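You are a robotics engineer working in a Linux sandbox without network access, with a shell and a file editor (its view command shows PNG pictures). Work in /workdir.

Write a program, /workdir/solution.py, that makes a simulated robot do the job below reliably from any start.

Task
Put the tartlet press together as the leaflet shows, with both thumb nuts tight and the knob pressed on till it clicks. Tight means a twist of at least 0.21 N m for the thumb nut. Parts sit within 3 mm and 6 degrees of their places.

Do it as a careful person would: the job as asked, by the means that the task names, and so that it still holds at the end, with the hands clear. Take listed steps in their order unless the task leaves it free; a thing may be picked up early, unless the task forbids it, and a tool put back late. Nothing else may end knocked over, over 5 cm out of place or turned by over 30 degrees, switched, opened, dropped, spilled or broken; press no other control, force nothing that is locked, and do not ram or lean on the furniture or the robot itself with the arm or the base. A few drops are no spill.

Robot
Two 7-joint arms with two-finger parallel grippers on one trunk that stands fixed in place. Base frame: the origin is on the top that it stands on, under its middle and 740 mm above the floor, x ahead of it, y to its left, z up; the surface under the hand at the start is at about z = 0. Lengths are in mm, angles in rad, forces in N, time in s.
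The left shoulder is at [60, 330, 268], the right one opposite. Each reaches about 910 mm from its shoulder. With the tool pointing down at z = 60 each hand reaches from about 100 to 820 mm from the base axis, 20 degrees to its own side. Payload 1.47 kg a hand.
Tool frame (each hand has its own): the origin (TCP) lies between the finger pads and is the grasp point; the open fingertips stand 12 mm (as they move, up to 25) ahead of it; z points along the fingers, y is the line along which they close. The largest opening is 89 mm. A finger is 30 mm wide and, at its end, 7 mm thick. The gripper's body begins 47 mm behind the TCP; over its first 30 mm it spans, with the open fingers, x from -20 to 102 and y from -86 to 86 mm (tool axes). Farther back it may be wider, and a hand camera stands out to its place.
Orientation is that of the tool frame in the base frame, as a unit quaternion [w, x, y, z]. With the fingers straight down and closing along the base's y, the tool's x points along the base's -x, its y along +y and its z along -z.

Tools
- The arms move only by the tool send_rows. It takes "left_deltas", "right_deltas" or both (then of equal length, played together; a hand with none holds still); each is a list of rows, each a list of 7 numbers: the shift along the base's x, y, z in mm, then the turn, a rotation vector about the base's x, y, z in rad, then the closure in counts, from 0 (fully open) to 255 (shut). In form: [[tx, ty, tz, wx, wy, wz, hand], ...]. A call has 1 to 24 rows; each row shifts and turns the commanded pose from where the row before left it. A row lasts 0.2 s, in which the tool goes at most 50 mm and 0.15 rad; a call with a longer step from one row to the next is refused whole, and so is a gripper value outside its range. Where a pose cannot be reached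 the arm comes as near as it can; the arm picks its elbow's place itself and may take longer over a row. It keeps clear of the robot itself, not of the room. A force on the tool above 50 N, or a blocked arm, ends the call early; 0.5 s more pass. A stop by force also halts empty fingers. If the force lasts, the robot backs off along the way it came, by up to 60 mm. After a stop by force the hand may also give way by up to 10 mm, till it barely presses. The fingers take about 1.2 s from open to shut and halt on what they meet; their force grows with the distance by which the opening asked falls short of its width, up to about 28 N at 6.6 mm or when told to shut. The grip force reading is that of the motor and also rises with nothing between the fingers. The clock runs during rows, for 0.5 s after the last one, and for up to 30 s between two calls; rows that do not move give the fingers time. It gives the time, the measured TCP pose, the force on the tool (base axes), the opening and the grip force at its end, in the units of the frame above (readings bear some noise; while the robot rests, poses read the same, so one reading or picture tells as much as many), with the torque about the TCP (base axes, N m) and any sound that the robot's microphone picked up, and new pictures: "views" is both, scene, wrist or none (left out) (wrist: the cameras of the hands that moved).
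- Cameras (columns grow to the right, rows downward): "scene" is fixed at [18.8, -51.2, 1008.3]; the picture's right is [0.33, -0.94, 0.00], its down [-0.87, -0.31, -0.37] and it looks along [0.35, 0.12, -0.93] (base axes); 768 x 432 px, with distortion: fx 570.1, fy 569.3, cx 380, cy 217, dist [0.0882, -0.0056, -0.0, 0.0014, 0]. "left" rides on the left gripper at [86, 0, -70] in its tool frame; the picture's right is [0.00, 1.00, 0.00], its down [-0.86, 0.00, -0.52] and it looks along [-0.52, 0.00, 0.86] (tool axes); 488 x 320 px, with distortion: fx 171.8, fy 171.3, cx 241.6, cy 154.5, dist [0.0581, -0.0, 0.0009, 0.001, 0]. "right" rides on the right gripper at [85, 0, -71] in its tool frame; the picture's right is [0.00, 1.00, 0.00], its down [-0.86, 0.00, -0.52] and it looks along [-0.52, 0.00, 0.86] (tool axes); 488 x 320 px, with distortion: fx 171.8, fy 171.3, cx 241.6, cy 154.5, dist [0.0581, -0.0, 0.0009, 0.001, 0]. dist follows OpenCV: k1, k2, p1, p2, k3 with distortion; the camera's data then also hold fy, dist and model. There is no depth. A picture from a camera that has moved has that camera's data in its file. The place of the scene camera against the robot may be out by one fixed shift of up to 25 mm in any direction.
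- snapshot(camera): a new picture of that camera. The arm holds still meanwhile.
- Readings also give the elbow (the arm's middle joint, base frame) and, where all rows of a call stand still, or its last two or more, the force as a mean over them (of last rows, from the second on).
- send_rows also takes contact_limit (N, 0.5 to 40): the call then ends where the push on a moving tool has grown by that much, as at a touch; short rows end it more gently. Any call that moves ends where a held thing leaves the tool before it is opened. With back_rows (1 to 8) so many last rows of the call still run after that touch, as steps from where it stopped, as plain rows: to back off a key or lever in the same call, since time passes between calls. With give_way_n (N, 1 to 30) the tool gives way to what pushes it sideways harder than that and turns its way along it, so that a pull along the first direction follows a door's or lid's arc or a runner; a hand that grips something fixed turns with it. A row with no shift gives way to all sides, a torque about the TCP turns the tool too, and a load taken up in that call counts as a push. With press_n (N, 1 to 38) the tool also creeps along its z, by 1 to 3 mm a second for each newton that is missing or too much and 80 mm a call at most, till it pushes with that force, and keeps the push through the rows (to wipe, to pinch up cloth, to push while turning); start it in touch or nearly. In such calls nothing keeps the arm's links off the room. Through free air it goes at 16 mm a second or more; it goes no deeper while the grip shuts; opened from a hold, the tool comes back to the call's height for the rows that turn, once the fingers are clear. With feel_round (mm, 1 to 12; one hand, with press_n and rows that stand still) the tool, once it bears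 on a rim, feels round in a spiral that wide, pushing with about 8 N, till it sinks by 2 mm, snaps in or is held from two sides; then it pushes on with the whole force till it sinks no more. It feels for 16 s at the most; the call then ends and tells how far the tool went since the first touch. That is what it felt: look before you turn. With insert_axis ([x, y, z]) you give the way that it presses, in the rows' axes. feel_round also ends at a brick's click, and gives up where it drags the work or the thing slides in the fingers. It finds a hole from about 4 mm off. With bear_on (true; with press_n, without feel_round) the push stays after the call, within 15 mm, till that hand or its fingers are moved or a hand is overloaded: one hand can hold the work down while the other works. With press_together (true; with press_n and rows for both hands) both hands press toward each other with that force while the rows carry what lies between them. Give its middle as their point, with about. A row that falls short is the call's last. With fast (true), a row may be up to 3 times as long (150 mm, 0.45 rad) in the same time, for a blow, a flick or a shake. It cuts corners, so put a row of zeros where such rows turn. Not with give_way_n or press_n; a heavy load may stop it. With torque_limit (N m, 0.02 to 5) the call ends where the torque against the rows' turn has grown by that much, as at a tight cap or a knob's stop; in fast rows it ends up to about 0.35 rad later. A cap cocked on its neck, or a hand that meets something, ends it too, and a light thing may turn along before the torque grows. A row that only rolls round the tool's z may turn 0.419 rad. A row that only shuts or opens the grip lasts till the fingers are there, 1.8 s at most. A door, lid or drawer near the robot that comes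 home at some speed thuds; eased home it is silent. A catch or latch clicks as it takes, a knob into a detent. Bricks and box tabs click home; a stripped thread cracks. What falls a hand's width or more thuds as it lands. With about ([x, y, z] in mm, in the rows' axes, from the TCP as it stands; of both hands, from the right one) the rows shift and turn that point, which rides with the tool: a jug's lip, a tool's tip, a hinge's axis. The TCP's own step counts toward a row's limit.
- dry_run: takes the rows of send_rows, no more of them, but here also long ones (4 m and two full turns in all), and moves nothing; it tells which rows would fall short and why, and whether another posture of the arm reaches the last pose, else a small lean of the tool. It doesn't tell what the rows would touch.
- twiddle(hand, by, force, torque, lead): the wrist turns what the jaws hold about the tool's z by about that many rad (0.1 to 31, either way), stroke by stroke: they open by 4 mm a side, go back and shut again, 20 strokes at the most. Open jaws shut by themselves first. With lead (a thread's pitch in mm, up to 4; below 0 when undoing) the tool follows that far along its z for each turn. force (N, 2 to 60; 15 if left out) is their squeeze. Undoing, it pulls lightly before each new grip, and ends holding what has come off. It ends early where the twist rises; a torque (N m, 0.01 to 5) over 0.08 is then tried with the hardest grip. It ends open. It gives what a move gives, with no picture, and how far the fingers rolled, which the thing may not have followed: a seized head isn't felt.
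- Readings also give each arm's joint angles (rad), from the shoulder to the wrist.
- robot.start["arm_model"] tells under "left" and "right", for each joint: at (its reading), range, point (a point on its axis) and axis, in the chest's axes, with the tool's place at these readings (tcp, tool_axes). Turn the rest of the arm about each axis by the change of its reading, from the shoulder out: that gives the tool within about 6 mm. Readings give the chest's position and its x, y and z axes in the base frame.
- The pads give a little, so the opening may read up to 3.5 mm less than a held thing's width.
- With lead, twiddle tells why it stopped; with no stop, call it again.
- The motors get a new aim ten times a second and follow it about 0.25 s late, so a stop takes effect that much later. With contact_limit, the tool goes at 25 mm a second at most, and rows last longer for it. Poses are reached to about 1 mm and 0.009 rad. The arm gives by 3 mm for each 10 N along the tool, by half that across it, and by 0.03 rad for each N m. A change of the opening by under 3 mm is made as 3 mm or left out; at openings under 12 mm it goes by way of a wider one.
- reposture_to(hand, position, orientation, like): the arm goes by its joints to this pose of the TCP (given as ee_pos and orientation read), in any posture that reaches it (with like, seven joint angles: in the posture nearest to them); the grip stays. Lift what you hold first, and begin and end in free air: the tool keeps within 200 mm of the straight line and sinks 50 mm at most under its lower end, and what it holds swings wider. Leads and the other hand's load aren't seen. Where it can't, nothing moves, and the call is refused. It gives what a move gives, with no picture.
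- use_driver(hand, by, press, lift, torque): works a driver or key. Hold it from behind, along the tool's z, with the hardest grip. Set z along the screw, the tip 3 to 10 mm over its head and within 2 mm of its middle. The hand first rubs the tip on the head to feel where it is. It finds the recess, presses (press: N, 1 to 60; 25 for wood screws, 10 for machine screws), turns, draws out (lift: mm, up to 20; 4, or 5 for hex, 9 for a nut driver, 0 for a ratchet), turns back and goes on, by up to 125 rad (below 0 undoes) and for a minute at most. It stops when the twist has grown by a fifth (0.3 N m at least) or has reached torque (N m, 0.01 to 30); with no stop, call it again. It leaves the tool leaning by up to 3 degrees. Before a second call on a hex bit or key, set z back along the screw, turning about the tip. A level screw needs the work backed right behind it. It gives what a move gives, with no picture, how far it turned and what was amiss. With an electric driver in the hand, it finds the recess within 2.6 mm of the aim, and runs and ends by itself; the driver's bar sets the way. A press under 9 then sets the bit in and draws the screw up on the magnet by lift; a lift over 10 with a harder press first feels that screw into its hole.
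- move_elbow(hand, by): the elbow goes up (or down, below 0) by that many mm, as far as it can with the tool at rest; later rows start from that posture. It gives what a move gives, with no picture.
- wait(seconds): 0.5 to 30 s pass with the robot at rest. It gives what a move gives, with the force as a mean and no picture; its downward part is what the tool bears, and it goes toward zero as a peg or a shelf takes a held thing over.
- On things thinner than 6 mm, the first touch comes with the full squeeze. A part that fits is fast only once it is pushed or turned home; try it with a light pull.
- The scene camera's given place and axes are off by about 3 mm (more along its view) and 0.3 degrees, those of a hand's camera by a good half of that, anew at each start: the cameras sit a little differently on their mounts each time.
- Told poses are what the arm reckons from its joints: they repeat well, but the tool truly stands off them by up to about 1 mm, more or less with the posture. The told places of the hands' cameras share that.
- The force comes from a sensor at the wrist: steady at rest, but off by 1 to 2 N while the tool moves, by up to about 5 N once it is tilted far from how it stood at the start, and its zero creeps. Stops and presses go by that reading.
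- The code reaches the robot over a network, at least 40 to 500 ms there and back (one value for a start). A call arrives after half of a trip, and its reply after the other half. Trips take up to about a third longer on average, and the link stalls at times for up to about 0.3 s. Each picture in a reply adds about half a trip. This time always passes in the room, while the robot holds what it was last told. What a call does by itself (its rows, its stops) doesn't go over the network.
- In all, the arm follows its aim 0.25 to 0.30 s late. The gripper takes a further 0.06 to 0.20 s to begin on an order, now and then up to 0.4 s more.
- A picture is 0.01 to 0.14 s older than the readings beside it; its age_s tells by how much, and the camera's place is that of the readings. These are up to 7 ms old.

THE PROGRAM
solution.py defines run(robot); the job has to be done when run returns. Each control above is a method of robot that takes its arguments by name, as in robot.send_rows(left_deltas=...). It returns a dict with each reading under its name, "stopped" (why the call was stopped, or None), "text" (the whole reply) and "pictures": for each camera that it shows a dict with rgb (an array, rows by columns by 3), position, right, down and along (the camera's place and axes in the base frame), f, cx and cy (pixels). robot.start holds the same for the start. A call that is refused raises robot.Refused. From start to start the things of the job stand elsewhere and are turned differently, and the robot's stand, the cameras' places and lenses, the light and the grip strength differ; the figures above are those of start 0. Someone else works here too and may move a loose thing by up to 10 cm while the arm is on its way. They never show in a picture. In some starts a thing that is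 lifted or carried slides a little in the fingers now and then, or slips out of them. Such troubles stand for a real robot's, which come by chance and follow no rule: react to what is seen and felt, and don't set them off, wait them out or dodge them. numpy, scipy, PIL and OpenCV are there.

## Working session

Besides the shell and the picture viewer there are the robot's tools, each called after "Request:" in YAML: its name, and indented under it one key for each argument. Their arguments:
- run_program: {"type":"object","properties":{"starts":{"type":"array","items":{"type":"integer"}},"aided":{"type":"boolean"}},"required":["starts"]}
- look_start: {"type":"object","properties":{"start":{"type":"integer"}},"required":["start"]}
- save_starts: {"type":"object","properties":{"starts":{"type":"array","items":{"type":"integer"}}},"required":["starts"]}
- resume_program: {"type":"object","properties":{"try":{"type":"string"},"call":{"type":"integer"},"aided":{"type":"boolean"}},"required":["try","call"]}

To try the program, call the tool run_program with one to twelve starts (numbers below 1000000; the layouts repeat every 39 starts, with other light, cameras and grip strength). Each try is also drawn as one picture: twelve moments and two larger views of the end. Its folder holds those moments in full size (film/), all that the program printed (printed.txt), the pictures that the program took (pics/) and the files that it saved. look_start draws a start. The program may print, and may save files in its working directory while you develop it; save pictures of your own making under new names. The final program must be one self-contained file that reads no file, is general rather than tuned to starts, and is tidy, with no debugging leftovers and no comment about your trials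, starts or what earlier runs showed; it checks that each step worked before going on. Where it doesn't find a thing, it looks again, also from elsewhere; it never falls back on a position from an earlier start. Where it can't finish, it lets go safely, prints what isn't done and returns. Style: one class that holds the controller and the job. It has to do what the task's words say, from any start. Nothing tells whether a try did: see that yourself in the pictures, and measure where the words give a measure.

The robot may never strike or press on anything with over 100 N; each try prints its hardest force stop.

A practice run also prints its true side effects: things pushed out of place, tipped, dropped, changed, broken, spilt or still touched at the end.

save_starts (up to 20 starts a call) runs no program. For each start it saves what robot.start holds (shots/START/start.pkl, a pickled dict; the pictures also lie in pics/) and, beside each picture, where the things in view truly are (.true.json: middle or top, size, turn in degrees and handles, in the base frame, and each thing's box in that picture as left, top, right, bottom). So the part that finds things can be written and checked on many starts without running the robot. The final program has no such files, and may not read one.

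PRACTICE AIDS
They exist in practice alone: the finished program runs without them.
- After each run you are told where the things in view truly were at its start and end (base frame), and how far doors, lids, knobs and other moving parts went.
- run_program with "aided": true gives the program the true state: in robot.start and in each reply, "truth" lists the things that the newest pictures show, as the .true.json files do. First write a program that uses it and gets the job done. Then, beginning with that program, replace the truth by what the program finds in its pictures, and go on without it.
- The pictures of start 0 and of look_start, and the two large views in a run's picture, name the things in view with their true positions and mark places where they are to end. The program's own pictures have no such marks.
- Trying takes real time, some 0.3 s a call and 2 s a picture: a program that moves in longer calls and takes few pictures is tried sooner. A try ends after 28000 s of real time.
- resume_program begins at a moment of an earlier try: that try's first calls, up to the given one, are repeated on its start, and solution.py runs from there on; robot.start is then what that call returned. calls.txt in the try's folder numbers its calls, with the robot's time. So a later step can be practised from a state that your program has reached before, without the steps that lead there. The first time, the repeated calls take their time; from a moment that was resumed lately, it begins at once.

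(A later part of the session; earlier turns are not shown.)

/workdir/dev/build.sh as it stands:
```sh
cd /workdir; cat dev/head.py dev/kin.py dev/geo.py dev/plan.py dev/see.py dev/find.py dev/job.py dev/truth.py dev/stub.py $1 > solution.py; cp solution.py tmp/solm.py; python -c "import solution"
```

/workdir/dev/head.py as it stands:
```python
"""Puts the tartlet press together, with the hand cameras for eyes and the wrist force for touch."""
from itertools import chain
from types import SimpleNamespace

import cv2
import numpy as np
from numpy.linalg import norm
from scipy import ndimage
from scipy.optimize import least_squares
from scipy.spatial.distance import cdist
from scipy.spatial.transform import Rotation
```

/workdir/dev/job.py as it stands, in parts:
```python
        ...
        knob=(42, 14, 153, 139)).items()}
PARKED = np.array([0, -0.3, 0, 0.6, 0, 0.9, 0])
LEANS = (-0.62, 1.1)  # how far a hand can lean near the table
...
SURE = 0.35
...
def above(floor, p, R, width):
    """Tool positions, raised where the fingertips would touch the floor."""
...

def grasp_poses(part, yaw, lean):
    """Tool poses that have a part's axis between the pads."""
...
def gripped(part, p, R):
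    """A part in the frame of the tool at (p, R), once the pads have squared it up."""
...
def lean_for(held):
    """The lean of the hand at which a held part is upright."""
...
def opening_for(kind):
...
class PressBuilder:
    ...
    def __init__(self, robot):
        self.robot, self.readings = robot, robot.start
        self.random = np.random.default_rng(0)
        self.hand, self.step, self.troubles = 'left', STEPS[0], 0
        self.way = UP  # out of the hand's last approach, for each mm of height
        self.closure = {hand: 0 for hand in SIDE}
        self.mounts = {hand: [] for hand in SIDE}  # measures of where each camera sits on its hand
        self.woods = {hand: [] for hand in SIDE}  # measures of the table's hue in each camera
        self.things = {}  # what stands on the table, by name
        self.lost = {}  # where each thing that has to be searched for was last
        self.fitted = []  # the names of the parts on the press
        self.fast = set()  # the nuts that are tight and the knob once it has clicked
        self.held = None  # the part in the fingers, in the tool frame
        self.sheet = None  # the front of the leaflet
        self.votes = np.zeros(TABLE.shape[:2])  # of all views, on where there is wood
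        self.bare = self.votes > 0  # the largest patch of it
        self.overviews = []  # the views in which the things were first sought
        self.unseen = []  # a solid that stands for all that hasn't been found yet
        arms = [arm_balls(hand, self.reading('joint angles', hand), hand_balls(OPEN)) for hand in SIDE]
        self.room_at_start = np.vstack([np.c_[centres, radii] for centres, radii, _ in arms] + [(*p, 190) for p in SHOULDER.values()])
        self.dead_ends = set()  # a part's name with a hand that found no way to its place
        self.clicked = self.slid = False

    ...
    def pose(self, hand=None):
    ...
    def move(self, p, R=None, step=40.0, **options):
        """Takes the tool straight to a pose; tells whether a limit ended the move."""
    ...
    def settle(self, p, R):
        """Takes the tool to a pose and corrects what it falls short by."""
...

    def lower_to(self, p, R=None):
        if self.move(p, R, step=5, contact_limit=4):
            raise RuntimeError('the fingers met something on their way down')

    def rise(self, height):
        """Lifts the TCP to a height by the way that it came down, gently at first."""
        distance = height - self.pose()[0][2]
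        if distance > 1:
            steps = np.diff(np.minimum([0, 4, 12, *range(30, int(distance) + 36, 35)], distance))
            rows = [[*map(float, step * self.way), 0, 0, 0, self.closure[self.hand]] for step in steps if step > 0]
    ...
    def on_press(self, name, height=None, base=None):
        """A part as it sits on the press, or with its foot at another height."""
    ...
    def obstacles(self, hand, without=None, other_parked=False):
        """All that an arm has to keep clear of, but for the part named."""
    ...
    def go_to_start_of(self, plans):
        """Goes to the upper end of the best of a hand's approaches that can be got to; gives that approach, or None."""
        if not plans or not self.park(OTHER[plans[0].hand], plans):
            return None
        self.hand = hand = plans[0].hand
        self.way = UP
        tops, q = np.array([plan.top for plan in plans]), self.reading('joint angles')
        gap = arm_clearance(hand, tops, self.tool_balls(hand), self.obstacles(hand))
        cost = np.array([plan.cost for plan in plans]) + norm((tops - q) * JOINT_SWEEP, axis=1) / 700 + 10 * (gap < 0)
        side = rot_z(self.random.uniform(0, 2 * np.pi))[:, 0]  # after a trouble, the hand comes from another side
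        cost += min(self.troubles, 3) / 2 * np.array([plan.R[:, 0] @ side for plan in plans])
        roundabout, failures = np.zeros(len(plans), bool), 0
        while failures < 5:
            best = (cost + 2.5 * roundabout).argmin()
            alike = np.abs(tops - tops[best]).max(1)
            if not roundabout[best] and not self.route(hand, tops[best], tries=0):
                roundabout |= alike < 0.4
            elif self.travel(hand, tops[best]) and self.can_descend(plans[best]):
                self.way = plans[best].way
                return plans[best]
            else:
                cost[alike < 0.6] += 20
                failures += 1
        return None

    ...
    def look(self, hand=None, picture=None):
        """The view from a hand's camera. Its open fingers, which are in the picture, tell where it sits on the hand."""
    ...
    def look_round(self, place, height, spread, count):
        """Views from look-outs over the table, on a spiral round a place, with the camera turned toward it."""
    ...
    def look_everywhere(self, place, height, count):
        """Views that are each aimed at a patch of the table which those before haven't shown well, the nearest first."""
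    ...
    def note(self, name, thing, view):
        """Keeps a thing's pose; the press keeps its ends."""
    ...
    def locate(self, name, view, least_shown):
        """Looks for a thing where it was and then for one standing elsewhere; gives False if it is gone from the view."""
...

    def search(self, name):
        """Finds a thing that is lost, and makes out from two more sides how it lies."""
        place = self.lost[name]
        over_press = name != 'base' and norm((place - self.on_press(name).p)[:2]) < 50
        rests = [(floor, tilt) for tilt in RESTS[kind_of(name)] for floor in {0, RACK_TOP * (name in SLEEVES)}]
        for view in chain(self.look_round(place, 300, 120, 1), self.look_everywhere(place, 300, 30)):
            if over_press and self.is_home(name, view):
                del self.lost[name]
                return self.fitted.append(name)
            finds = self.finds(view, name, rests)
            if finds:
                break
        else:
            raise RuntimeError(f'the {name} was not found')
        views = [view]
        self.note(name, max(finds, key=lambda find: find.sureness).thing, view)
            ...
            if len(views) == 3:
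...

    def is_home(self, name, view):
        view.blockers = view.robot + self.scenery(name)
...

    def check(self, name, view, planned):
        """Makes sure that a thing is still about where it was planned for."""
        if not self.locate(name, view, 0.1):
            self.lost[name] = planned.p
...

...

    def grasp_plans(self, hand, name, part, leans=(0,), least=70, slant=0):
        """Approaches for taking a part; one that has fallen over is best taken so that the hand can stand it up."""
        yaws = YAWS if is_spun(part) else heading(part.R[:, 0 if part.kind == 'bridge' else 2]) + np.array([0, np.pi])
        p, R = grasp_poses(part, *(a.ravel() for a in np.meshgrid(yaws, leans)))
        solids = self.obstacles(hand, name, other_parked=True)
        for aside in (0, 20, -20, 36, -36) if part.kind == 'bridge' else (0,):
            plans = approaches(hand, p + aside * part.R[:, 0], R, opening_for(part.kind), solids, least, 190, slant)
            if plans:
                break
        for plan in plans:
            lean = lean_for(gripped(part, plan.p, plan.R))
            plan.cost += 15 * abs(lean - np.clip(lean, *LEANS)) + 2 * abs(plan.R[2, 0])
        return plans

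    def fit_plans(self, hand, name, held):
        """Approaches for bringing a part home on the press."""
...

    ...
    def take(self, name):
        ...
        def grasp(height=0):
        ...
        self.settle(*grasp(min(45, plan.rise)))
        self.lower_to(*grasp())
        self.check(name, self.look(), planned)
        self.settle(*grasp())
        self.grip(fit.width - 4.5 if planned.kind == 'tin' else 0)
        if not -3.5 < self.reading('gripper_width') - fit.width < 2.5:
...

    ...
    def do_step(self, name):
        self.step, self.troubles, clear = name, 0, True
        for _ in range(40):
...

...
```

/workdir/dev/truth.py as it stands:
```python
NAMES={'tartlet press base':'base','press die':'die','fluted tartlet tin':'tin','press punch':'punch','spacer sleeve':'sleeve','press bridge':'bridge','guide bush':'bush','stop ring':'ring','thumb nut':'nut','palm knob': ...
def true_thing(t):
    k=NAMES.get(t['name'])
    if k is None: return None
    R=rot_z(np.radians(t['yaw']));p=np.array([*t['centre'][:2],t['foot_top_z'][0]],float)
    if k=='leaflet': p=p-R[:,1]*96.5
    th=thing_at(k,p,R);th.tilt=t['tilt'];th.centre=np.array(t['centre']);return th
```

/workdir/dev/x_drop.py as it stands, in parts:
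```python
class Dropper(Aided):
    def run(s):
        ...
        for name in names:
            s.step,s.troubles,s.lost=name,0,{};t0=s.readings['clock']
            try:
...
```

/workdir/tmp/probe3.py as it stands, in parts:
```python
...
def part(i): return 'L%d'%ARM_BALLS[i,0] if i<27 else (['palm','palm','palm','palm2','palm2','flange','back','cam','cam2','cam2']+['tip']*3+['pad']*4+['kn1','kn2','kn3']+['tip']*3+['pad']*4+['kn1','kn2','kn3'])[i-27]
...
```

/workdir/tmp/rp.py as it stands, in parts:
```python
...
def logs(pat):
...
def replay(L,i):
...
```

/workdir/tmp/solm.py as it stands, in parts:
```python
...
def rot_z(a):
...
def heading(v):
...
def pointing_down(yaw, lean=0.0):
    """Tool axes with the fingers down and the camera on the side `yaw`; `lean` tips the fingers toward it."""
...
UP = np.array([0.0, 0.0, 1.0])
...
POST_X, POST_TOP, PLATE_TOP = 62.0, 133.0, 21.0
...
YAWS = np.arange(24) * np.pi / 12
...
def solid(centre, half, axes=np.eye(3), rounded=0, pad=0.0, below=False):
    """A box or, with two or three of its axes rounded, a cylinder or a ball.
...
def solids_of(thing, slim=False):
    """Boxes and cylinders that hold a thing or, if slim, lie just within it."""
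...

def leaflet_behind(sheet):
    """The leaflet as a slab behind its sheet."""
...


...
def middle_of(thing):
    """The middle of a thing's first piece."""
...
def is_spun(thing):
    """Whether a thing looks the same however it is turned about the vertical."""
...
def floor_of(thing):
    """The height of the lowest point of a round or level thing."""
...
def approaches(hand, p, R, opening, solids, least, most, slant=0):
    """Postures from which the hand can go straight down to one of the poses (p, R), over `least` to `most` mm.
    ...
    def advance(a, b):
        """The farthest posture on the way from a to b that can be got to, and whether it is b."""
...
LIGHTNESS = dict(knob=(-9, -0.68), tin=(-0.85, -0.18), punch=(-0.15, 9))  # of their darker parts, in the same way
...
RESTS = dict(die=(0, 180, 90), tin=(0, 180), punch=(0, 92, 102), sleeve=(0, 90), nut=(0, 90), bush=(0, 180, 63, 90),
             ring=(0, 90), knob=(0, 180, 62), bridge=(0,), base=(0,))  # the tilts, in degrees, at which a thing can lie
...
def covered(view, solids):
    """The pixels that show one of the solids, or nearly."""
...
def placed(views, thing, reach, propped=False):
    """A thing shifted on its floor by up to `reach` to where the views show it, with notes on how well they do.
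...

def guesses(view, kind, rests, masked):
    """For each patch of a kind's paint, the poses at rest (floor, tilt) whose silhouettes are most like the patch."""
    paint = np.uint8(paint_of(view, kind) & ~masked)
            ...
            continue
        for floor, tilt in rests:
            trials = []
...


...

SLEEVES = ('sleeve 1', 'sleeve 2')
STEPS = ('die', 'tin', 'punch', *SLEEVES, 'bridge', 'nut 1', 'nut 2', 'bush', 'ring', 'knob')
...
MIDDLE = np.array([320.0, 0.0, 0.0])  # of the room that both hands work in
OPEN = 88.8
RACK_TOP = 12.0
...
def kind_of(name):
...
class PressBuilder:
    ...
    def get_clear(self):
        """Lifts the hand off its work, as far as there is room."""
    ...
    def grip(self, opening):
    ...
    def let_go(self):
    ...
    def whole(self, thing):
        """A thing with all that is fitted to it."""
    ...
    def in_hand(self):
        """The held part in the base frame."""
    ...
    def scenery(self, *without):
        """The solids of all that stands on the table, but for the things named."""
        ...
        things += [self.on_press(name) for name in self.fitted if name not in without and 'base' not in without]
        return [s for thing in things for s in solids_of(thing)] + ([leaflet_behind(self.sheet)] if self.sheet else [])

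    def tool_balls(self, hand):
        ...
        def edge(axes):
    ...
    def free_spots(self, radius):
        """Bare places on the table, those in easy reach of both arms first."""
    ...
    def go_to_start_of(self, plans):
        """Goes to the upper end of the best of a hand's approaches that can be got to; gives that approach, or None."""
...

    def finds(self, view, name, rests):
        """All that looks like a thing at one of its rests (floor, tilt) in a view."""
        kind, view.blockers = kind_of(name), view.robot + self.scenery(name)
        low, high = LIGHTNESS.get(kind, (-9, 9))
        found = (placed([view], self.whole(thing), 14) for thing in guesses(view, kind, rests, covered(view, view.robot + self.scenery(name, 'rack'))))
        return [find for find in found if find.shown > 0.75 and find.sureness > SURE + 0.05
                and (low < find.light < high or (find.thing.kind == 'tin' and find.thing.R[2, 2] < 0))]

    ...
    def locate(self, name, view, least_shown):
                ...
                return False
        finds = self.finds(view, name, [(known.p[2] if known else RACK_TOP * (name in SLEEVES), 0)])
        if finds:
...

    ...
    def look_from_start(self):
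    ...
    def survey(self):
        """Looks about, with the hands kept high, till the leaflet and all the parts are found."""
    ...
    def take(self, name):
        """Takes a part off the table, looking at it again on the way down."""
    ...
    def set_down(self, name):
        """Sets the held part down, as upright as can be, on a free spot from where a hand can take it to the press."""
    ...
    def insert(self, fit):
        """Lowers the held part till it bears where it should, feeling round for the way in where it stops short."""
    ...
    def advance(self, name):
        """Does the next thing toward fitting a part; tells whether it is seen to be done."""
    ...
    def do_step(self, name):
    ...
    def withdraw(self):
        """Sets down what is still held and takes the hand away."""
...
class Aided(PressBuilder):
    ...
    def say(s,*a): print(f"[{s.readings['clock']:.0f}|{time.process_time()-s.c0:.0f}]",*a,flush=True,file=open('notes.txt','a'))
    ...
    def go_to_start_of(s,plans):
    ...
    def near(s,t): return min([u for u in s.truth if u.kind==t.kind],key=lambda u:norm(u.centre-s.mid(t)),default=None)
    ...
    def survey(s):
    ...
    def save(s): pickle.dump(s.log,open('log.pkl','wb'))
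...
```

```bash
cd /workdir && cat > tmp/p2.py <<'E'
import sys;sys.path.insert(0,'tmp');from ed import *
sub(g,'''def leaflet_behind(sheet):''','''def plate_of(base):
    """The plate of the press, to the top of its rounded edge."""
    return solid(base.p + UP * PLATE_TOP / 2, (*base.pieces[0].plan.max(0), PLATE_TOP / 2), base.R)


def leaflet_behind(sheet):''')
sub(j,'''        return [s for thing in things for s in solids_of(thing)] + ([leaflet_behind(self.sheet)] if self.sheet else [])
''','''        solids = [s for thing in things for s in solids_of(thing)] + [plate_of(thing) for thing in things if thing.kind == 'base']
        return solids + ([leaflet_behind(self.sheet)] if self.sheet else [])
''')
sub(j,'''    def finds(self, view, name, rests):
        """All that looks like a thing at one of its rests (floor, tilt) in a view."""
        kind, view.blockers = kind_of(name), view.robot + self.scenery(name)
        low, high = LIGHTNESS.get(kind, (-9, 9))
        found = (placed([view], self.whole(thing), 14) for thing in guesses(view, kind, rests, covered(view, view.robot + self.scenery(name, 'rack'))))
''','''    def finds(self, view, name, floor, tilts=(0,)):
        """All that looks like a thing in a view, lying on a floor at one of the tilts."""
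        kind, view.blockers, solids = kind_of(name), view.robot + self.scenery(name), view.robot + self.scenery(name, 'rack')
        if floor == PLATE_TOP:
            masked = covered(view, [s for s in solids if s.centre[2] > floor + 4]) | ~covered(view, [plate_of(self.things['base'])])
        else:
            masked = covered(view, solids)
        low, high = LIGHTNESS.get(kind, (-9, 9))
        found = (placed([view], self.whole(thing), 14) for thing in guesses(view, kind, floor, tilts, masked))
''')
sub(j,"finds = self.finds(view, name, [(known.p[2] if known else RACK_TOP * (name in SLEEVES), 0)])","finds = self.finds(view, name, known.p[2] if known else RACK_TOP * (name in SLEEVES))")
sub(f,'''def guesses(view, kind, rests, masked):
    """For each patch of a kind's paint, the poses at rest (floor, tilt) whose silhouettes are most like the patch."""''','''def guesses(view, kind, floor, tilts, masked):
    """For each patch of a kind's paint, the poses at rest on a floor whose silhouettes are most like the patch."""''')
sub(f,"for floor, tilt in rests:","for tilt in tilts:")
E
python tmp/p2.py && sh dev/build.sh && cat > tmp/e22.py <<'E'
from rp import *
import collections
C=collections.Counter();N=0
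for n,L in logs(sys.argv[1]):
    for i in range(0,len(L),3):
        e=L[i]
        if 'base' not in e['things'] or e['held'] or e['st'][e['cam']+'_ee_pos'][2]<170 or norm(e['eye']-e['things']['base'].p)>480: continue
        b,v=replay(L,i);N+=1
        for name in STEPS:
            if name in b.fitted or name in('nut 2','sleeve 2') or name==e['step']: continue
            F=b.finds(v,name,PLATE_TOP,RESTS[kind_of(name)])
            if F:
                x=max(F,key=lambda f:f.sureness);C[name]+=1;B=b.things['base']
                print(n,i,name,round(x.sureness,2),(B.R.T@(middle_of(x.thing)-B.p)).round(),round(np.degrees(np.arccos(x.thing.R[2,2]))),flush=True)
print(N,C)
E
timeout 550 python tmp/e22.py '019*' 2>&1 | tail -50
```

```text
019_start128 6 sleeve 1 0.53 [ -7. -42.  31.] 90
019_start128 9 sleeve 1 0.45 [-10. -43.  31.] 90
019_start128 12 sleeve 1 0.49 [-12. -43.  31.] 90
019_start128 27 sleeve 1 0.54 [ 11. -49.  31.] 90
019_start128 33 sleeve 1 0.51 [ 11. -47.  31.] 90
019_start128 39 sleeve 1 0.52 [  9. -39.  31.] 90
019_start128 69 knob 0.42 [-38. -33.  39.] 62
019_start152 6 sleeve 1 0.44 [-11.  47.  31.] 90
019_start152 9 sleeve 1 0.41 [ 9. 43. 31.] 90
019_start152 12 sleeve 1 0.47 [-8. 44. 31.] 90
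019_start152 30 sleeve 1 0.49 [11. 44. 31.] 90
019_start152 36 sleeve 1 0.47 [11. 45. 31.] 90
019_start152 42 sleeve 1 0.45 [-11.  46.  31.] 90
019_start152 66 knob 0.41 [-19. -39.  39.] 62
019_start152 78 knob 0.41 [  4. -47.  39.] 62
019_start167 6 sleeve 1 0.53 [-11. -41.  31.] 90
019_start167 9 sleeve 1 0.55 [-12. -43.  31.] 90
019_start167 12 sleeve 1 0.53 [-10. -46.  31.] 90
019_start167 15 sleeve 1 0.52 [-11. -40.  31.] 90
019_start167 21 sleeve 1 0.46 [  8. -42.  31.] 90
019_start167 90 knob 0.49 [ 18. -38.  39.] 62
019_start169 6 sleeve 1 0.54 [-10. -41.  31.] 90
019_start169 63 knob 0.53 [-40. -43.  39.] 0
019_start170 6 sleeve 1 0.6 [-7. 44. 31.] 90
019_start170 9 sleeve 1 0.54 [-9. 44. 31.] 90
019_start170 15 sleeve 1 0.54 [-11.  41.  31.] 90
019_start170 21 sleeve 1 0.49 [10. 44. 31.] 90
019_start170 27 sleeve 1 0.52 [11. 46. 31.] 90
019_start173 6 sleeve 1 0.52 [11. 45. 31.] 90
019_start173 15 sleeve 1 0.53 [ 9. 41. 31.] 90
019_start176 6 sleeve 1 0.49 [-12. -40.  31.] 90
019_start176 9 sleeve 1 0.5 [-12. -46.  31.] 90
019_start176 21 sleeve 1 0.41 [ 44. -47.  61.] 0
019_start176 27 knob 0.54 [28.  5. 39.] 62
019_start176 69 knob 0.47 [-35. -39.  39.] 62
019_start177 42 sleeve 1 0.46 [ 6. 54. 31.] 90
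019_start177 45 sleeve 1 0.43 [ 3. 53. 31.] 90
019_start177 51 sleeve 1 0.45 [ 3. 53. 31.] 90
019_start177 57 sleeve 1 0.44 [ 4. 53. 31.] 90
019_start177 63 sleeve 1 0.45 [ 3. 53. 31.] 90
019_start180 6 sleeve 1 0.53 [-9. 42. 31.] 90
019_start190 6 sleeve 1 0.53 [12. 41. 31.] 90
019_start193 6 sleeve 1 0.57 [-10. -43.  31.] 90
019_start193 9 sleeve 1 0.57 [  8. -40.  31.] 90
019_start193 15 sleeve 1 0.42 [ -5. -55.  31.] 90
115 Counter({'sleeve 1': 38, 'knob': 7})
```

```bash
cd /workdir && cat > tmp/p3.py <<'E'
import sys;sys.path.insert(0,'tmp');from ed import *
s=open(j).read()
a=s.index("    def search(self, name):");b=s.index("    def is_home(self")
s=s[:a]+'''    def sweep_for(self, name):
        """Views in which to seek a lost thing, each with the floors that it may lie on: the table first, then the press."""
        place = self.lost[name]
        for view in chain(self.look_round(place, 300, 120, 1), self.look_everywhere(place, 300, 30)):
            yield view, {0, RACK_TOP * (name in SLEEVES)}
        for view in self.look_round(self.things['base'].p, 280, 90, 6) if name != 'base' else ():
            yield view, {PLATE_TOP}

    def search(self, name):
        """Finds a thing that is lost, and makes out from two more sides how it lies."""
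        place, tilts = self.lost[name], RESTS[kind_of(name)]
        over_press = name != 'base' and norm((place - self.on_press(name).p)[:2]) < 50
        for view, floors in self.sweep_for(name):
            if over_press and self.is_home(name, view):
                del self.lost[name]
                return self.fitted.append(name)
            finds = [find for floor in floors for find in self.finds(view, name, floor, tilts)]
            if finds:
                break
        else:
            raise RuntimeError(f'the {name} was not found')
        views = [view]
        self.note(name, max(finds, key=lambda find: find.sureness).thing, view)
        for view in self.look_round(self.things[name].p, 300 if self.held else 190, 85, 10):
            more = [find for floor in floors for find in self.finds(view, name, floor, tilts)]
            views, finds = views + [view] * bool(more), finds + more
            if len(views) == 3:
                break
        best = max((placed(views[-2:], find.thing, 14) for find in finds), key=lambda find: find.evidence)
        if name != 'base' and len(views) > 1:
            propped = placed(views, placed(views, best.thing, 10, propped=True).thing, 4, propped=True)
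            if floor_of(propped.thing) > -2.5 and propped.evidence > (1 + 0.3 / (1 + self.troubles)) * placed(views, best.thing, 3).evidence:
                best = propped
        if best.sureness < SURE:
            raise RuntimeError(f'the {name} could not be made out')
        self.note(name, best.thing, views[-1])
        self.trusted = name if name != 'base' and norm(best.thing.p - place) < 15 else None
        del self.lost[name]

'''+s[b:]
open(j,'w').write(s)
sub(j,"        if not self.locate(name, view, 0.1):","        if not self.locate(name, view, 0.1) and name != self.trusted:")
sub(j,"        self.fitted = []  #","        self.trusted = None  # a part that was found again just where it had seemed to be missing\n        self.tried = []  # the approaches made in this step\n        self.fitted = []  #")
sub(j,'''    def lower_to(self, p, R=None):
        if self.move(p, R, step=5, contact_limit=4):
            raise RuntimeError('the fingers met something on their way down')
''','''    def lower_to(self, p, R=None):
        """Lowers the hand to a pose, or nearly if it touches something there; gives the height that it stays above."""
        if not self.move(p, R, step=5, contact_limit=4):
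            return 0
        short = self.pose()[0][2] - p[2]
        if short > 5:
            raise RuntimeError('the fingers met something on their way down')
        return short + 1
''')
sub(j,'''        self.lower_to(*grasp())
        self.check(name, self.look(), planned)
        self.settle(*grasp())
''','''        short = self.lower_to(*grasp())
        self.check(name, self.look(), planned)
        self.settle(*grasp(short))
''')
sub(j,'''        side = rot_z(self.random.uniform(0, 2 * np.pi))[:, 0]  # after a trouble, the hand comes from another side
        cost += min(self.troubles, 3) / 2 * np.array([plan.R[:, 0] @ side for plan in plans])
''','''        cost += [3 * sum(norm(plan.p - old.p) < 8 and norm(plan.R - old.R) < 0.7 for old in self.tried) for plan in plans]
''')
sub(j,'''                self.way = plans[best].way
''','''                self.way = plans[best].way
                self.tried.append(plans[best])
''')
sub(j,"self.step, self.troubles, clear = name, 0, True","self.step, self.troubles, self.tried, clear = name, 0, [], True")
s=open(j).read()
a=s.index("    def grasp_plans(self");b=s.index("    def fit_plans(self")
s=s[:a]+'''    def grasp_plans(self, hand, name, part, leans=(0,), least=70, slant=0):
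        """Approaches for taking a part; one that has fallen over is best taken so that the hand can stand it up."""
        along = part.R[:, 0 if part.kind == 'bridge' else 2]
        yaws = YAWS if is_spun(part) else heading(along) + np.array([0, np.pi])
        p, R = grasp_poses(part, *(a.ravel() for a in np.meshgrid(yaws, leans)))
        solids, plans = self.obstacles(hand, name, other_parked=True), []
        for aside, up in [(0, 0)] if is_spun(part) else product(ASIDES.get(part.kind, [0]), (0, 3)):
            for plan in approaches(hand, p + aside * along + up * UP, R, opening_for(part.kind), solids, least, 190, slant):
                lean = lean_for(gripped(part, plan.p, plan.R))
                plan.cost += 15 * abs(lean - np.clip(lean, *LEANS)) + 2 * abs(plan.R[2, 0]) + abs(aside) / 6 + up
                plans.append(plan)
        return plans

'''+s[b:]
open(j,'w').write(s)
sub(j,"PARKED =","ASIDES = dict(bridge=(0, 20, -20, 36, -36), punch=(0, -26, 15), sleeve=(0, -18, -34))  # where else a long part may be taken\nPARKED =")
sub('dev/head.py',"import chain","import chain, product")
sub('dev/x_drop.py',"s.step,s.troubles,s.lost=name,0,{}","s.step,s.troubles,s.lost,s.tried=name,0,{},[]")
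E
python tmp/p3.py && sh dev/build.sh && grep -n "trusted\|tried" dev/job.py
```

```text
86:        self.trusted = None  # a part that was found again just where it had seemed to be missing
87:        self.tried = []  # the approaches made in this step
288:        cost += [3 * sum(norm(plan.p - old.p) < 8 and norm(plan.R - old.R) < 0.7 for old in self.tried) for plan in plans]
297:                self.tried.append(plans[best])
494:        self.trusted = name if name != 'base' and norm(best.thing.p - place) < 15 else None
504:        if not self.locate(name, view, 0.1) and name != self.trusted:
787:        self.step, self.troubles, self.tried, clear = name, 0, [], True
```

```bash
cd /workdir && python - <<'E'
import sys;sys.path.insert(0,'tmp');from ed import *
sub(j,"                self.tried.append(plans[best])\n","                self.tried += [plans[best]] * bool(plans[best].rise)\n")
E
cat > dev/x_drop.py <<'E'

class Dropper(Aided):
    def drop(s,name,rnd,leans,near):
        s.take(name)
        for _ in range(30):
            o=list(s.things.values());o=s.things['base'] if rnd.random()<.2 else o[rnd.integers(len(o))]
            spot=o.p*(1,1,0)+rot_z(rnd.uniform(0,7))[:,0]*rnd.uniform(25,90)*(1+(o.kind=='base')) if near else s.free_spots(120)[rnd.integers(20)]
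            if norm(spot-MIDDLE)>330: continue
            R=pointing_down(YAWS,rnd.choice(leans));p=np.tile(spot+UP*(rnd.uniform(190,270) if near else rnd.uniform(100,200)),(24,1))
            if s.go_to_start_of(approaches(s.hand,p,R,60,s.obstacles(s.hand,other_parked=True),0,0)): break
        s.held=None;s.grip(OPEN);s.robot.wait(seconds=1.5);s.look();s.lost[name]=s.pose()[0]
        T=sorted([t for t in s.truth if t.kind==kind_of(name)],key=lambda t:norm(t.centre[:2]-s.pose()[0][:2]))
        s.say('DROPPED',name,[(t.centre.round().tolist(),t.tilt) for t in T]);return T and T[0].tilt
    def recover(s,name,limit=8):
        clear=True;t0=s.readings['clock']
        for _ in range(30):
            try:
                if not clear: clear=True;s.get_clear()
                if s.held and abs(lean_for(s.held))<=.2:
                    s.look();t=s.near(s.in_hand());s.say('RESULT',name,'held; true tilt',t and t.tilt,'after',round(s.readings['clock']-t0),'s, troubles',s.troubles);s.set_down(name);break
                s.advance(name)
            except (RuntimeError,s.robot.Refused) as e:
                s.troubles+=1;clear=False
                if s.troubles>limit or 'not found' in str(e): s.say('RESULT',name,'FAILED',e);break
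        else: s.say('RESULT',name,'FAILED endless')
        s.get_clear()
        if s.held: s.let_go()
        s.save()
    def run(s):
        s.look_from_start();s.survey();seed=int(abs(s.things['base'].p[0])*77);rnd=np.random.default_rng(seed);names=['die','tin','punch','sleeve 1','bridge','nut 1','bush','ring','knob'];rnd.shuffle(names)
        if FLIP:
            for name in('nut 1','nut 2','tin'):
                for k in range(4):
                    s.step,s.troubles,s.lost,s.tried=name,0,{},[]
                    try:
                        tilt=s.drop(name,rnd,[1.0,1.2,1.4],False)
                        if tilt and tilt>150: s.search(name);break
                        s.recover(name)
                    except (RuntimeError,s.robot.Refused) as e: s.say('SKIP',name,e);s.get_clear();s.recover(name)
            s.say('FLIPPED',[(t.kind,t.tilt) for t in s.truth if t.tilt])
            for name in STEPS: s.do_step(name)
            return s.withdraw()
        for name in names:
            s.step,s.troubles,s.lost,s.tried=name,1,{},[]
            try: s.drop(name,rnd,[0,0,.3,.6,-.3,.9],True)
            except (RuntimeError,s.robot.Refused) as e:
                s.say('SKIP',name,e);s.get_clear()
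            s.recover(name)
Aided0,Aided=Aided,Dropper
FLIP=False
E
sh dev/build.sh dev/x_drop.py
```

```text
(no output)
```

Request:
run_program:
  starts: [200,203,206,209,212,215,218,221]
  aided: true

```text
start 200: the program ran to its end; ended at 1456 s after 827 calls; force stops 0; side effects: tp punch was dropped, not set down; tp die was dropped, not set down; tp nut1 was dropped, not set down; tp bridge was dropped, not set down; tp sleeve1 was dropped, not set down; picture: runs/020_start200/film.png
truly, at the start (base frame, mm): tartlet press base middle [358.0, 169.0, 67.0], turned 64.0 degrees; press die middle [291.0, 507.0, 12.0], turned 167.0 degrees; fluted tartlet tin middle [173.0, 225.0, 11.0], turned 76.0 degrees; press punch middle [287.0, 369.0, 58.0], turned -72.0 degrees; press bridge middle [493.0, -51.0, 8.0], turned -35.0 degrees; guide bush middle [446.0, -166.0, 12.0], turned -165.0 degrees; stop ring middle [104.0, 62.0, 5.0], turned -143.0 degrees; thumb nut middle [137.0, -68.0, 7.0], turned 92.0 degrees; thumb nut middle [179.0, 145.0, 7.0], turned -38.0 degrees; palm knob middle [205.0, 57.0, 18.0], turned -42.0 degrees; leaflet middle [590.0, 332.0, 133.0], turned -86.0 degrees; peg rack middle [189.0, 411.0, 17.0], turned -73.0 degrees
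truly, at the end (base frame, mm): tartlet press base middle [358.0, 169.0, 67.0], turned 64.0 degrees; press die middle [260.0, -140.0, 12.0], turned 119.0 degrees; fluted tartlet tin middle [305.0, 34.0, 11.0], turned -110.0 degrees; press punch middle [213.0, 196.0, 58.0], turned 17.0 degrees; spacer sleeve middle [177.0, 449.0, 52.0], turned -73.0 degrees; spacer sleeve middle [357.0, -92.0, 40.0], turned -142.0 degrees; press bridge middle [452.0, -284.0, 8.0], turned 120.0 degrees; guide bush middle [595.0, 4.0, 12.0], turned 59.0 degrees; stop ring middle [358.0, -188.0, 5.0], turned 70.0 degrees; thumb nut middle [137.0, -68.0, 7.0], turned 92.0 degrees; thumb nut middle [212.0, 3.0, 7.0], turned 121.0 degrees; palm knob middle [-22.0, 244.0, 19.0], turned 13.0 degrees; peg rack middle [189.0, 411.0, 17.0], turned -73.0 degrees; leaflet middle [590.0, 332.0, 133.0], turned -86.0 degrees

start 203: the program ran to its end; ended at 2101 s after 1302 calls; force stops 0; side effects: tp knob on the floor; tp sleeve1 was dropped, not set down; tp punch was dropped, not set down; tp bridge was dropped, not set down; tp die was dropped, not set down; picture: runs/020_start203/film.png
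truly, at the start (base frame, mm): tartlet press base middle [307.0, 221.0, 67.0], turned -147.0 degrees; press die middle [188.0, 424.0, 12.0], turned 122.0 degrees; fluted tartlet tin middle [153.0, 266.0, 11.0], turned -120.0 degrees; press punch middle [363.0, 579.0, 58.0], turned -51.0 degrees; spacer sleeve middle [494.0, 483.0, 52.0], turned -139.0 degrees; spacer sleeve middle [434.0, 431.0, 52.0], turned -139.0 degrees; press bridge middle [315.0, 36.0, 8.0], turned -127.0 degrees; guide bush middle [118.0, 169.0, 12.0], turned -83.0 degrees; thumb nut middle [222.0, 335.0, 7.0], turned 177.0 degrees; thumb nut middle [446.0, 203.0, 7.0], turned -130.0 degrees; palm knob middle [118.0, 29.0, 18.0], turned -38.0 degrees; leaflet middle [515.0, -19.0, 133.0], turned -135.0 degrees; peg rack middle [464.0, 457.0, 17.0], turned -139.0 degrees
truly, at the end (base frame, mm): tartlet press base middle [307.0, 221.0, 67.0], turned -147.0 degrees; press die middle [115.0, -91.0, 12.0], turned -162.0 degrees; fluted tartlet tin middle [183.0, 240.0, 21.0], turned 89.0 degrees; press punch middle [309.0, 52.0, 58.0], turned 75.0 degrees; spacer sleeve middle [494.0, 483.0, 52.0], turned -139.0 degrees; spacer sleeve middle [212.0, 52.0, 40.0], turned -83.0 degrees; press bridge middle [501.0, 291.0, 8.0], turned -75.0 degrees; guide bush middle [164.0, -188.0, 12.0], turned 104.0 degrees; thumb nut middle [222.0, 335.0, 7.0], turned 177.0 degrees; thumb nut middle [211.0, -94.0, 7.0], turned 153.0 degrees; peg rack middle [464.0, 457.0, 17.0], turned -139.0 degrees; leaflet middle [515.0, -19.0, 133.0], turned -135.0 degrees

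start 206: the program ran to its end; ended at 2752 s after 1557 calls; force stops 0; side effects: tp die was dropped, not set down; tp nut1 was dropped, not set down; tp bridge was dropped, not set down; tp punch was dropped, not set down; picture: runs/020_start206/film.png
truly, at the start (base frame, mm): tartlet press base middle [471.0, 232.0, 67.0], turned 21.0 degrees; press die middle [237.0, 415.0, 12.0], turned 88.0 degrees; fluted tartlet tin middle [177.0, 252.0, 11.0], turned -147.0 degrees; press punch middle [590.0, 363.0, 58.0], turned -82.0 degrees; spacer sleeve middle [427.0, 539.0, 52.0], turned -169.0 degrees; spacer sleeve middle [349.0, 523.0, 52.0], turned -169.0 degrees; press bridge middle [162.0, 41.0, 8.0], turned -13.0 degrees; guide bush middle [44.0, 136.0, 12.0], turned -25.0 degrees; thumb nut middle [214.0, 183.0, 7.0], turned -79.0 degrees; thumb nut middle [360.0, 87.0, 7.0], turned 27.0 degrees; palm knob middle [85.0, -74.0, 18.0], turned 115.0 degrees; leaflet middle [614.0, 73.0, 133.0], turned -131.0 degrees; peg rack middle [388.0, 531.0, 17.0], turned -169.0 degrees
truly, at the end (base frame, mm): tartlet press base middle [471.0, 232.0, 67.0], turned 21.0 degrees; press die middle [306.0, 196.0, 12.0], turned -83.0 degrees; fluted tartlet tin middle [259.0, -94.0, 11.0], turned 88.0 degrees; press punch middle [308.0, -187.0, 58.0], turned -28.0 degrees; spacer sleeve middle [427.0, 539.0, 52.0], turned -169.0 degrees; spacer sleeve middle [349.0, 523.0, 52.0], turned -169.0 degrees; press bridge middle [404.0, 388.0, 8.0], turned 15.0 degrees; guide bush middle [259.0, -98.0, 14.0], turned -140.0 degrees; thumb nut middle [144.0, 426.0, 14.0], turned -120.0 degrees; palm knob middle [347.0, -364.0, 19.0], turned 178.0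 degrees; peg rack middle [388.0, 531.0, 17.0], turned -169.0 degrees

start 209: the program ran to its end; ended at 1894 s after 1176 calls; force stops 0; side effects: tp bush on the floor; tp die was dropped, not set down; tp nut0 was dropped, not set down; tp sleeve0 was dropped, not set down; tp punch was dropped, not set down; picture: runs/020_start209/film.png
truly, at the start (base frame, mm): tartlet press base middle [328.0, 213.0, 67.0], turned -85.0 degrees; press die middle [438.0, 415.0, 12.0], turned -43.0 degrees; fluted tartlet tin middle [198.0, 94.0, 11.0], turned -67.0 degrees; press punch middle [458.0, 323.0, 58.0], turned 7.0 degrees; spacer sleeve middle [290.0, 470.0, 52.0], turned -94.0 degrees; spacer sleeve middle [285.0, 390.0, 52.0], turned -94.0 degrees; press bridge middle [326.0, -35.0, 8.0], turned -52.0 degrees; guide bush middle [252.0, -188.0, 12.0], turned -101.0 degrees; stop ring middle [105.0, -60.0, 5.0], turned -96.0 degrees; thumb nut middle [340.0, -168.0, 7.0], turned 108.0 degrees; thumb nut middle [373.0, -274.0, 7.0], turned -76.0 degrees; palm knob middle [568.0, 44.0, 18.0], turned -154.0 degrees; leaflet middle [638.0, 341.0, 133.0], turned -86.0 degrees; peg rack middle [288.0, 430.0, 17.0], turned -94.0 degrees
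truly, at the end (base frame, mm): tartlet press base middle [328.0, 213.0, 67.0], turned -85.0 degrees; press die middle [178.0, -79.0, 12.0], turned -145.0 degrees; fluted tartlet tin middle [158.0, 81.0, 11.0], turned -52.0 degrees; press punch middle [453.0, -140.0, 58.0], turned -163.0 degrees; spacer sleeve middle [163.0, 4.0, 40.0], turned 62.0 degrees; spacer sleeve middle [285.0, 390.0, 52.0], turned -94.0 degrees; press bridge middle [596.0, -45.0, 8.0], turned -45.0 degrees; stop ring middle [454.0, -42.0, 5.0], turned -20.0 degrees; thumb nut middle [452.0, 54.0, 7.0], turned 56.0 degrees; thumb nut middle [373.0, -274.0, 7.0], turned -76.0 degrees; palm knob middle [159.0, 81.0, 23.0], turned 95.0 degrees; peg rack middle [288.0, 430.0, 17.0], turned -94.0 degrees

start 212: the program ran to its end; ended at 1577 s after 927 calls; force stops 1, the hardest at 50 N; side effects: tp punch was dropped, not set down; tp die was dropped, not set down; tp bridge was dropped, not set down; tp nut1 was dropped, not set down; picture: runs/020_start212/film.png
truly, at the start (base frame, mm): tartlet press base middle [367.0, 96.0, 67.0], turned -32.0 degrees; press die middle [377.0, 331.0, 12.0], turned 128.0 degrees; fluted tartlet tin middle [167.0, 170.0, 11.0], turned -112.0 degrees; press punch middle [275.0, 457.0, 58.0], turned -8.0 degrees; spacer sleeve middle [192.0, 348.0, 52.0], turned -112.0 degrees; spacer sleeve middle [162.0, 274.0, 52.0], turned -112.0 degrees; press bridge middle [347.0, -165.0, 8.0], turned 98.0 degrees; guide bush middle [234.0, -75.0, 12.0], turned 71.0 degrees; stop ring middle [202.0, 64.0, 5.0], turned 174.0 degrees; thumb nut middle [205.0, 1.0, 7.0], turned -77.0 degrees; thumb nut middle [108.0, -68.0, 7.0],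 turned -88.0 degrees; palm knob middle [274.0, -164.0, 18.0], turned -63.0 degrees; leaflet middle [613.0, 167.0, 133.0], turned -96.0 degrees; peg rack middle [177.0, 311.0, 17.0], turned -112.0 degrees
truly, at the end (base frame, mm): tartlet press base middle [367.0, 96.0, 67.0], turned -32.0 degrees; press die middle [164.0, -188.0, 12.0], turned -113.0 degrees; fluted tartlet tin middle [163.0, 100.0, 11.0], turned -65.0 degrees; press punch middle [260.0, -141.0, 58.0], turned -180.0 degrees; spacer sleeve middle [192.0, 348.0, 52.0], turned -112.0 degrees; spacer sleeve middle [261.0, -237.0, 40.0], turned -123.0 degrees; press bridge middle [495.0, 42.0, 17.0], turned -95.0 degrees; guide bush middle [548.0, -140.0, 12.0], turned 45.0 degrees; stop ring middle [452.0, -140.0, 5.0], turned -163.0 degrees; thumb nut middle [205.0, 1.0, 7.0], turned -77.0 degrees; thumb nut middle [308.0, -44.0, 7.0], turned -68.0 degrees

start 215: the program ran to its end; ended at 2120 s after 1461 calls; force stops 0; side effects: tp punch was dropped, not set down; tp nut1 was dropped, not set down; tp sleeve1 was dropped, not set down; tp bridge was dropped, not set down; picture: runs/020_start215/film.png
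truly, at the start (base frame, mm): tartlet press base middle [338.0, 256.0, 67.0], turned 77.0 degrees; press die middle [334.0, 75.0, 12.0], turned 44.0 degrees; fluted tartlet tin middle [187.0, 332.0, 11.0], turned -12.0 degrees; press punch middle [350.0, 414.0, 58.0], turned 4.0 degrees; press bridge middle [176.0, -151.0, 8.0], turned -92.0 degrees; guide bush middle [61.0, 122.0, 12.0], turned -22.0 degrees; stop ring middle [264.0, 89.0, 5.0], turned -94.0 degrees; thumb nut middle [216.0, 152.0, 7.0], turned 48.0 degrees; thumb nut middle [182.0, 212.0, 7.0], turned -34.0 degrees; palm knob middle [202.0, 92.0, 18.0], turned -83.0 degrees; leaflet middle [544.0, 320.0, 133.0], turned -89.0 degrees; peg rack middle [170.0, 527.0, 17.0], turned -117.0 degrees
truly, at the end (base frame, mm):

start 218: the program ran to its end; ended at 1547 s after 890 calls; force stops 0; side effects: tp knob on the floor; tp die was dropped, not set down; tp nut0 was dropped, not set down; tp bridge was dropped, not set down; tp punch was dropped, not set down; picture: runs/020_start218/film.png
truly, at the start (base frame, mm): tartlet press base middle [363.0, 313.0, 67.0], turned -178.0 degrees; press die middle [439.0, 443.0, 12.0], turned -73.0 degrees; fluted tartlet tin middle [187.0, 304.0, 11.0], turned 18.0 degrees; press punch middle [332.0, 469.0, 58.0], turned -33.0 degrees; spacer sleeve middle [168.0, 482.0, 52.0], turned -58.0 degrees; spacer sleeve middle [211.0, 414.0, 52.0], turned -58.0 degrees; press bridge middle [353.0, -21.0, 8.0], turned 71.0 degrees; guide bush middle [292.0, 163.0, 12.0], turned -117.0 degrees; stop ring middle [181.0, 114.0, 5.0], turned -158.0 degrees; thumb nut middle [229.0, -24.0, 7.0], turned 153.0 degrees; thumb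 nut middle [234.0, 189.0, 7.0], turned -105.0 degrees; palm knob middle [280.0, -184.0, 18.0], turned 27.0 degrees; leaflet middle [603.0, 231.0, 133.0], turned -88.0 degrees; peg rack middle [190.0, 448.0, 17.0], turned -58.0 degrees
truly, at the end (base frame, mm): tartlet press base middle [363.0, 313.0, 67.0], turned -178.0 degrees; press die middle [166.0, -139.0, 12.0], turned 158.0 degrees; press punch middle [405.0, -140.0, 58.0], turned -85.0 degrees; spacer sleeve middle [168.0, 482.0, 52.0], turned -58.0 degrees; spacer sleeve middle [153.0, -8.0, 10.0], turned 24.0 degrees; press bridge middle [309.0, -284.0, 8.0], turned 15.0 degrees; stop ring middle [260.0, 100.0, 5.0], turned -97.0 degrees; thumb nut middle [548.0, -91.0, 7.0], turned -86.0 degrees

start 221: the program ran to its end; ended at 1403 s after 871 calls; force stops 0; side effects: tp punch was dropped, not set down; tp die was dropped, not set down; tp sleeve1 was dropped, not set down; tp nut0 was dropped, not set down; picture: runs/020_start221/film.png
truly, at the start (base frame, mm): tartlet press base middle [353.0, 82.0, 67.0], turned 144.0 degrees; press die middle [187.0, 186.0, 12.0], turned 164.0 degrees; fluted tartlet tin middle [271.0, 371.0, 11.0], turned 7.0 degrees; press punch middle [298.0, 251.0, 58.0], turned -70.0 degrees; spacer sleeve middle [512.0, 343.0, 52.0], turned -157.0 degrees; spacer sleeve middle [438.0, 312.0, 52.0], turned -157.0 degrees; press bridge middle [324.0, -189.0, 8.0], turned -59.0 degrees; guide bush middle [-44.0, -130.0, 12.0], turned 81.0 degrees; stop ring middle [149.0, -134.0, 5.0], turned 170.0 degrees; thumb nut middle [146.0, -45.0, 7.0], turned 55.0 degrees; thumb nut middle [-60.0, -63.0, 7.0], turned -59.0 degrees; palm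 knob middle [106.0, 3.0, 18.0], turned 96.0 degrees; peg rack middle [475.0, 328.0, 17.0], turned -157.0 degrees; leaflet middle [613.0, -8.0, 133.0], turned -132.0 degrees
truly, at the end (base frame, mm): tartlet press base middle [353.0, 82.0, 67.0], turned 144.0 degrees; press die middle [499.0, -218.0, 14.0], turned -20.0 degrees; fluted tartlet tin middle [118.0, 102.0, 11.0], turned -131.0 degrees; press punch middle [261.0, -44.0, 58.0], turned 95.0 degrees; spacer sleeve middle [512.0, 344.0, 52.0], turned -157.0 degrees; spacer sleeve middle [451.0, 198.0, 40.0], turned -174.0 degrees; press bridge middle [260.0, -284.0, 8.0], turned -105.0 degrees; guide bush middle [407.0, -236.0, 12.0], turned -135.0 degrees; stop ring middle [212.0, -140.0, 5.0], turned -173.0 degrees; thumb nut middle [116.0, -90.0, 7.0], turned 95.0 degrees; thumb nut middle [-60.0, -63.0, 7.0], turned -59.0 degrees; palm knob middle [308.0, -140.0, 18.0], turned 169.0 degrees
```

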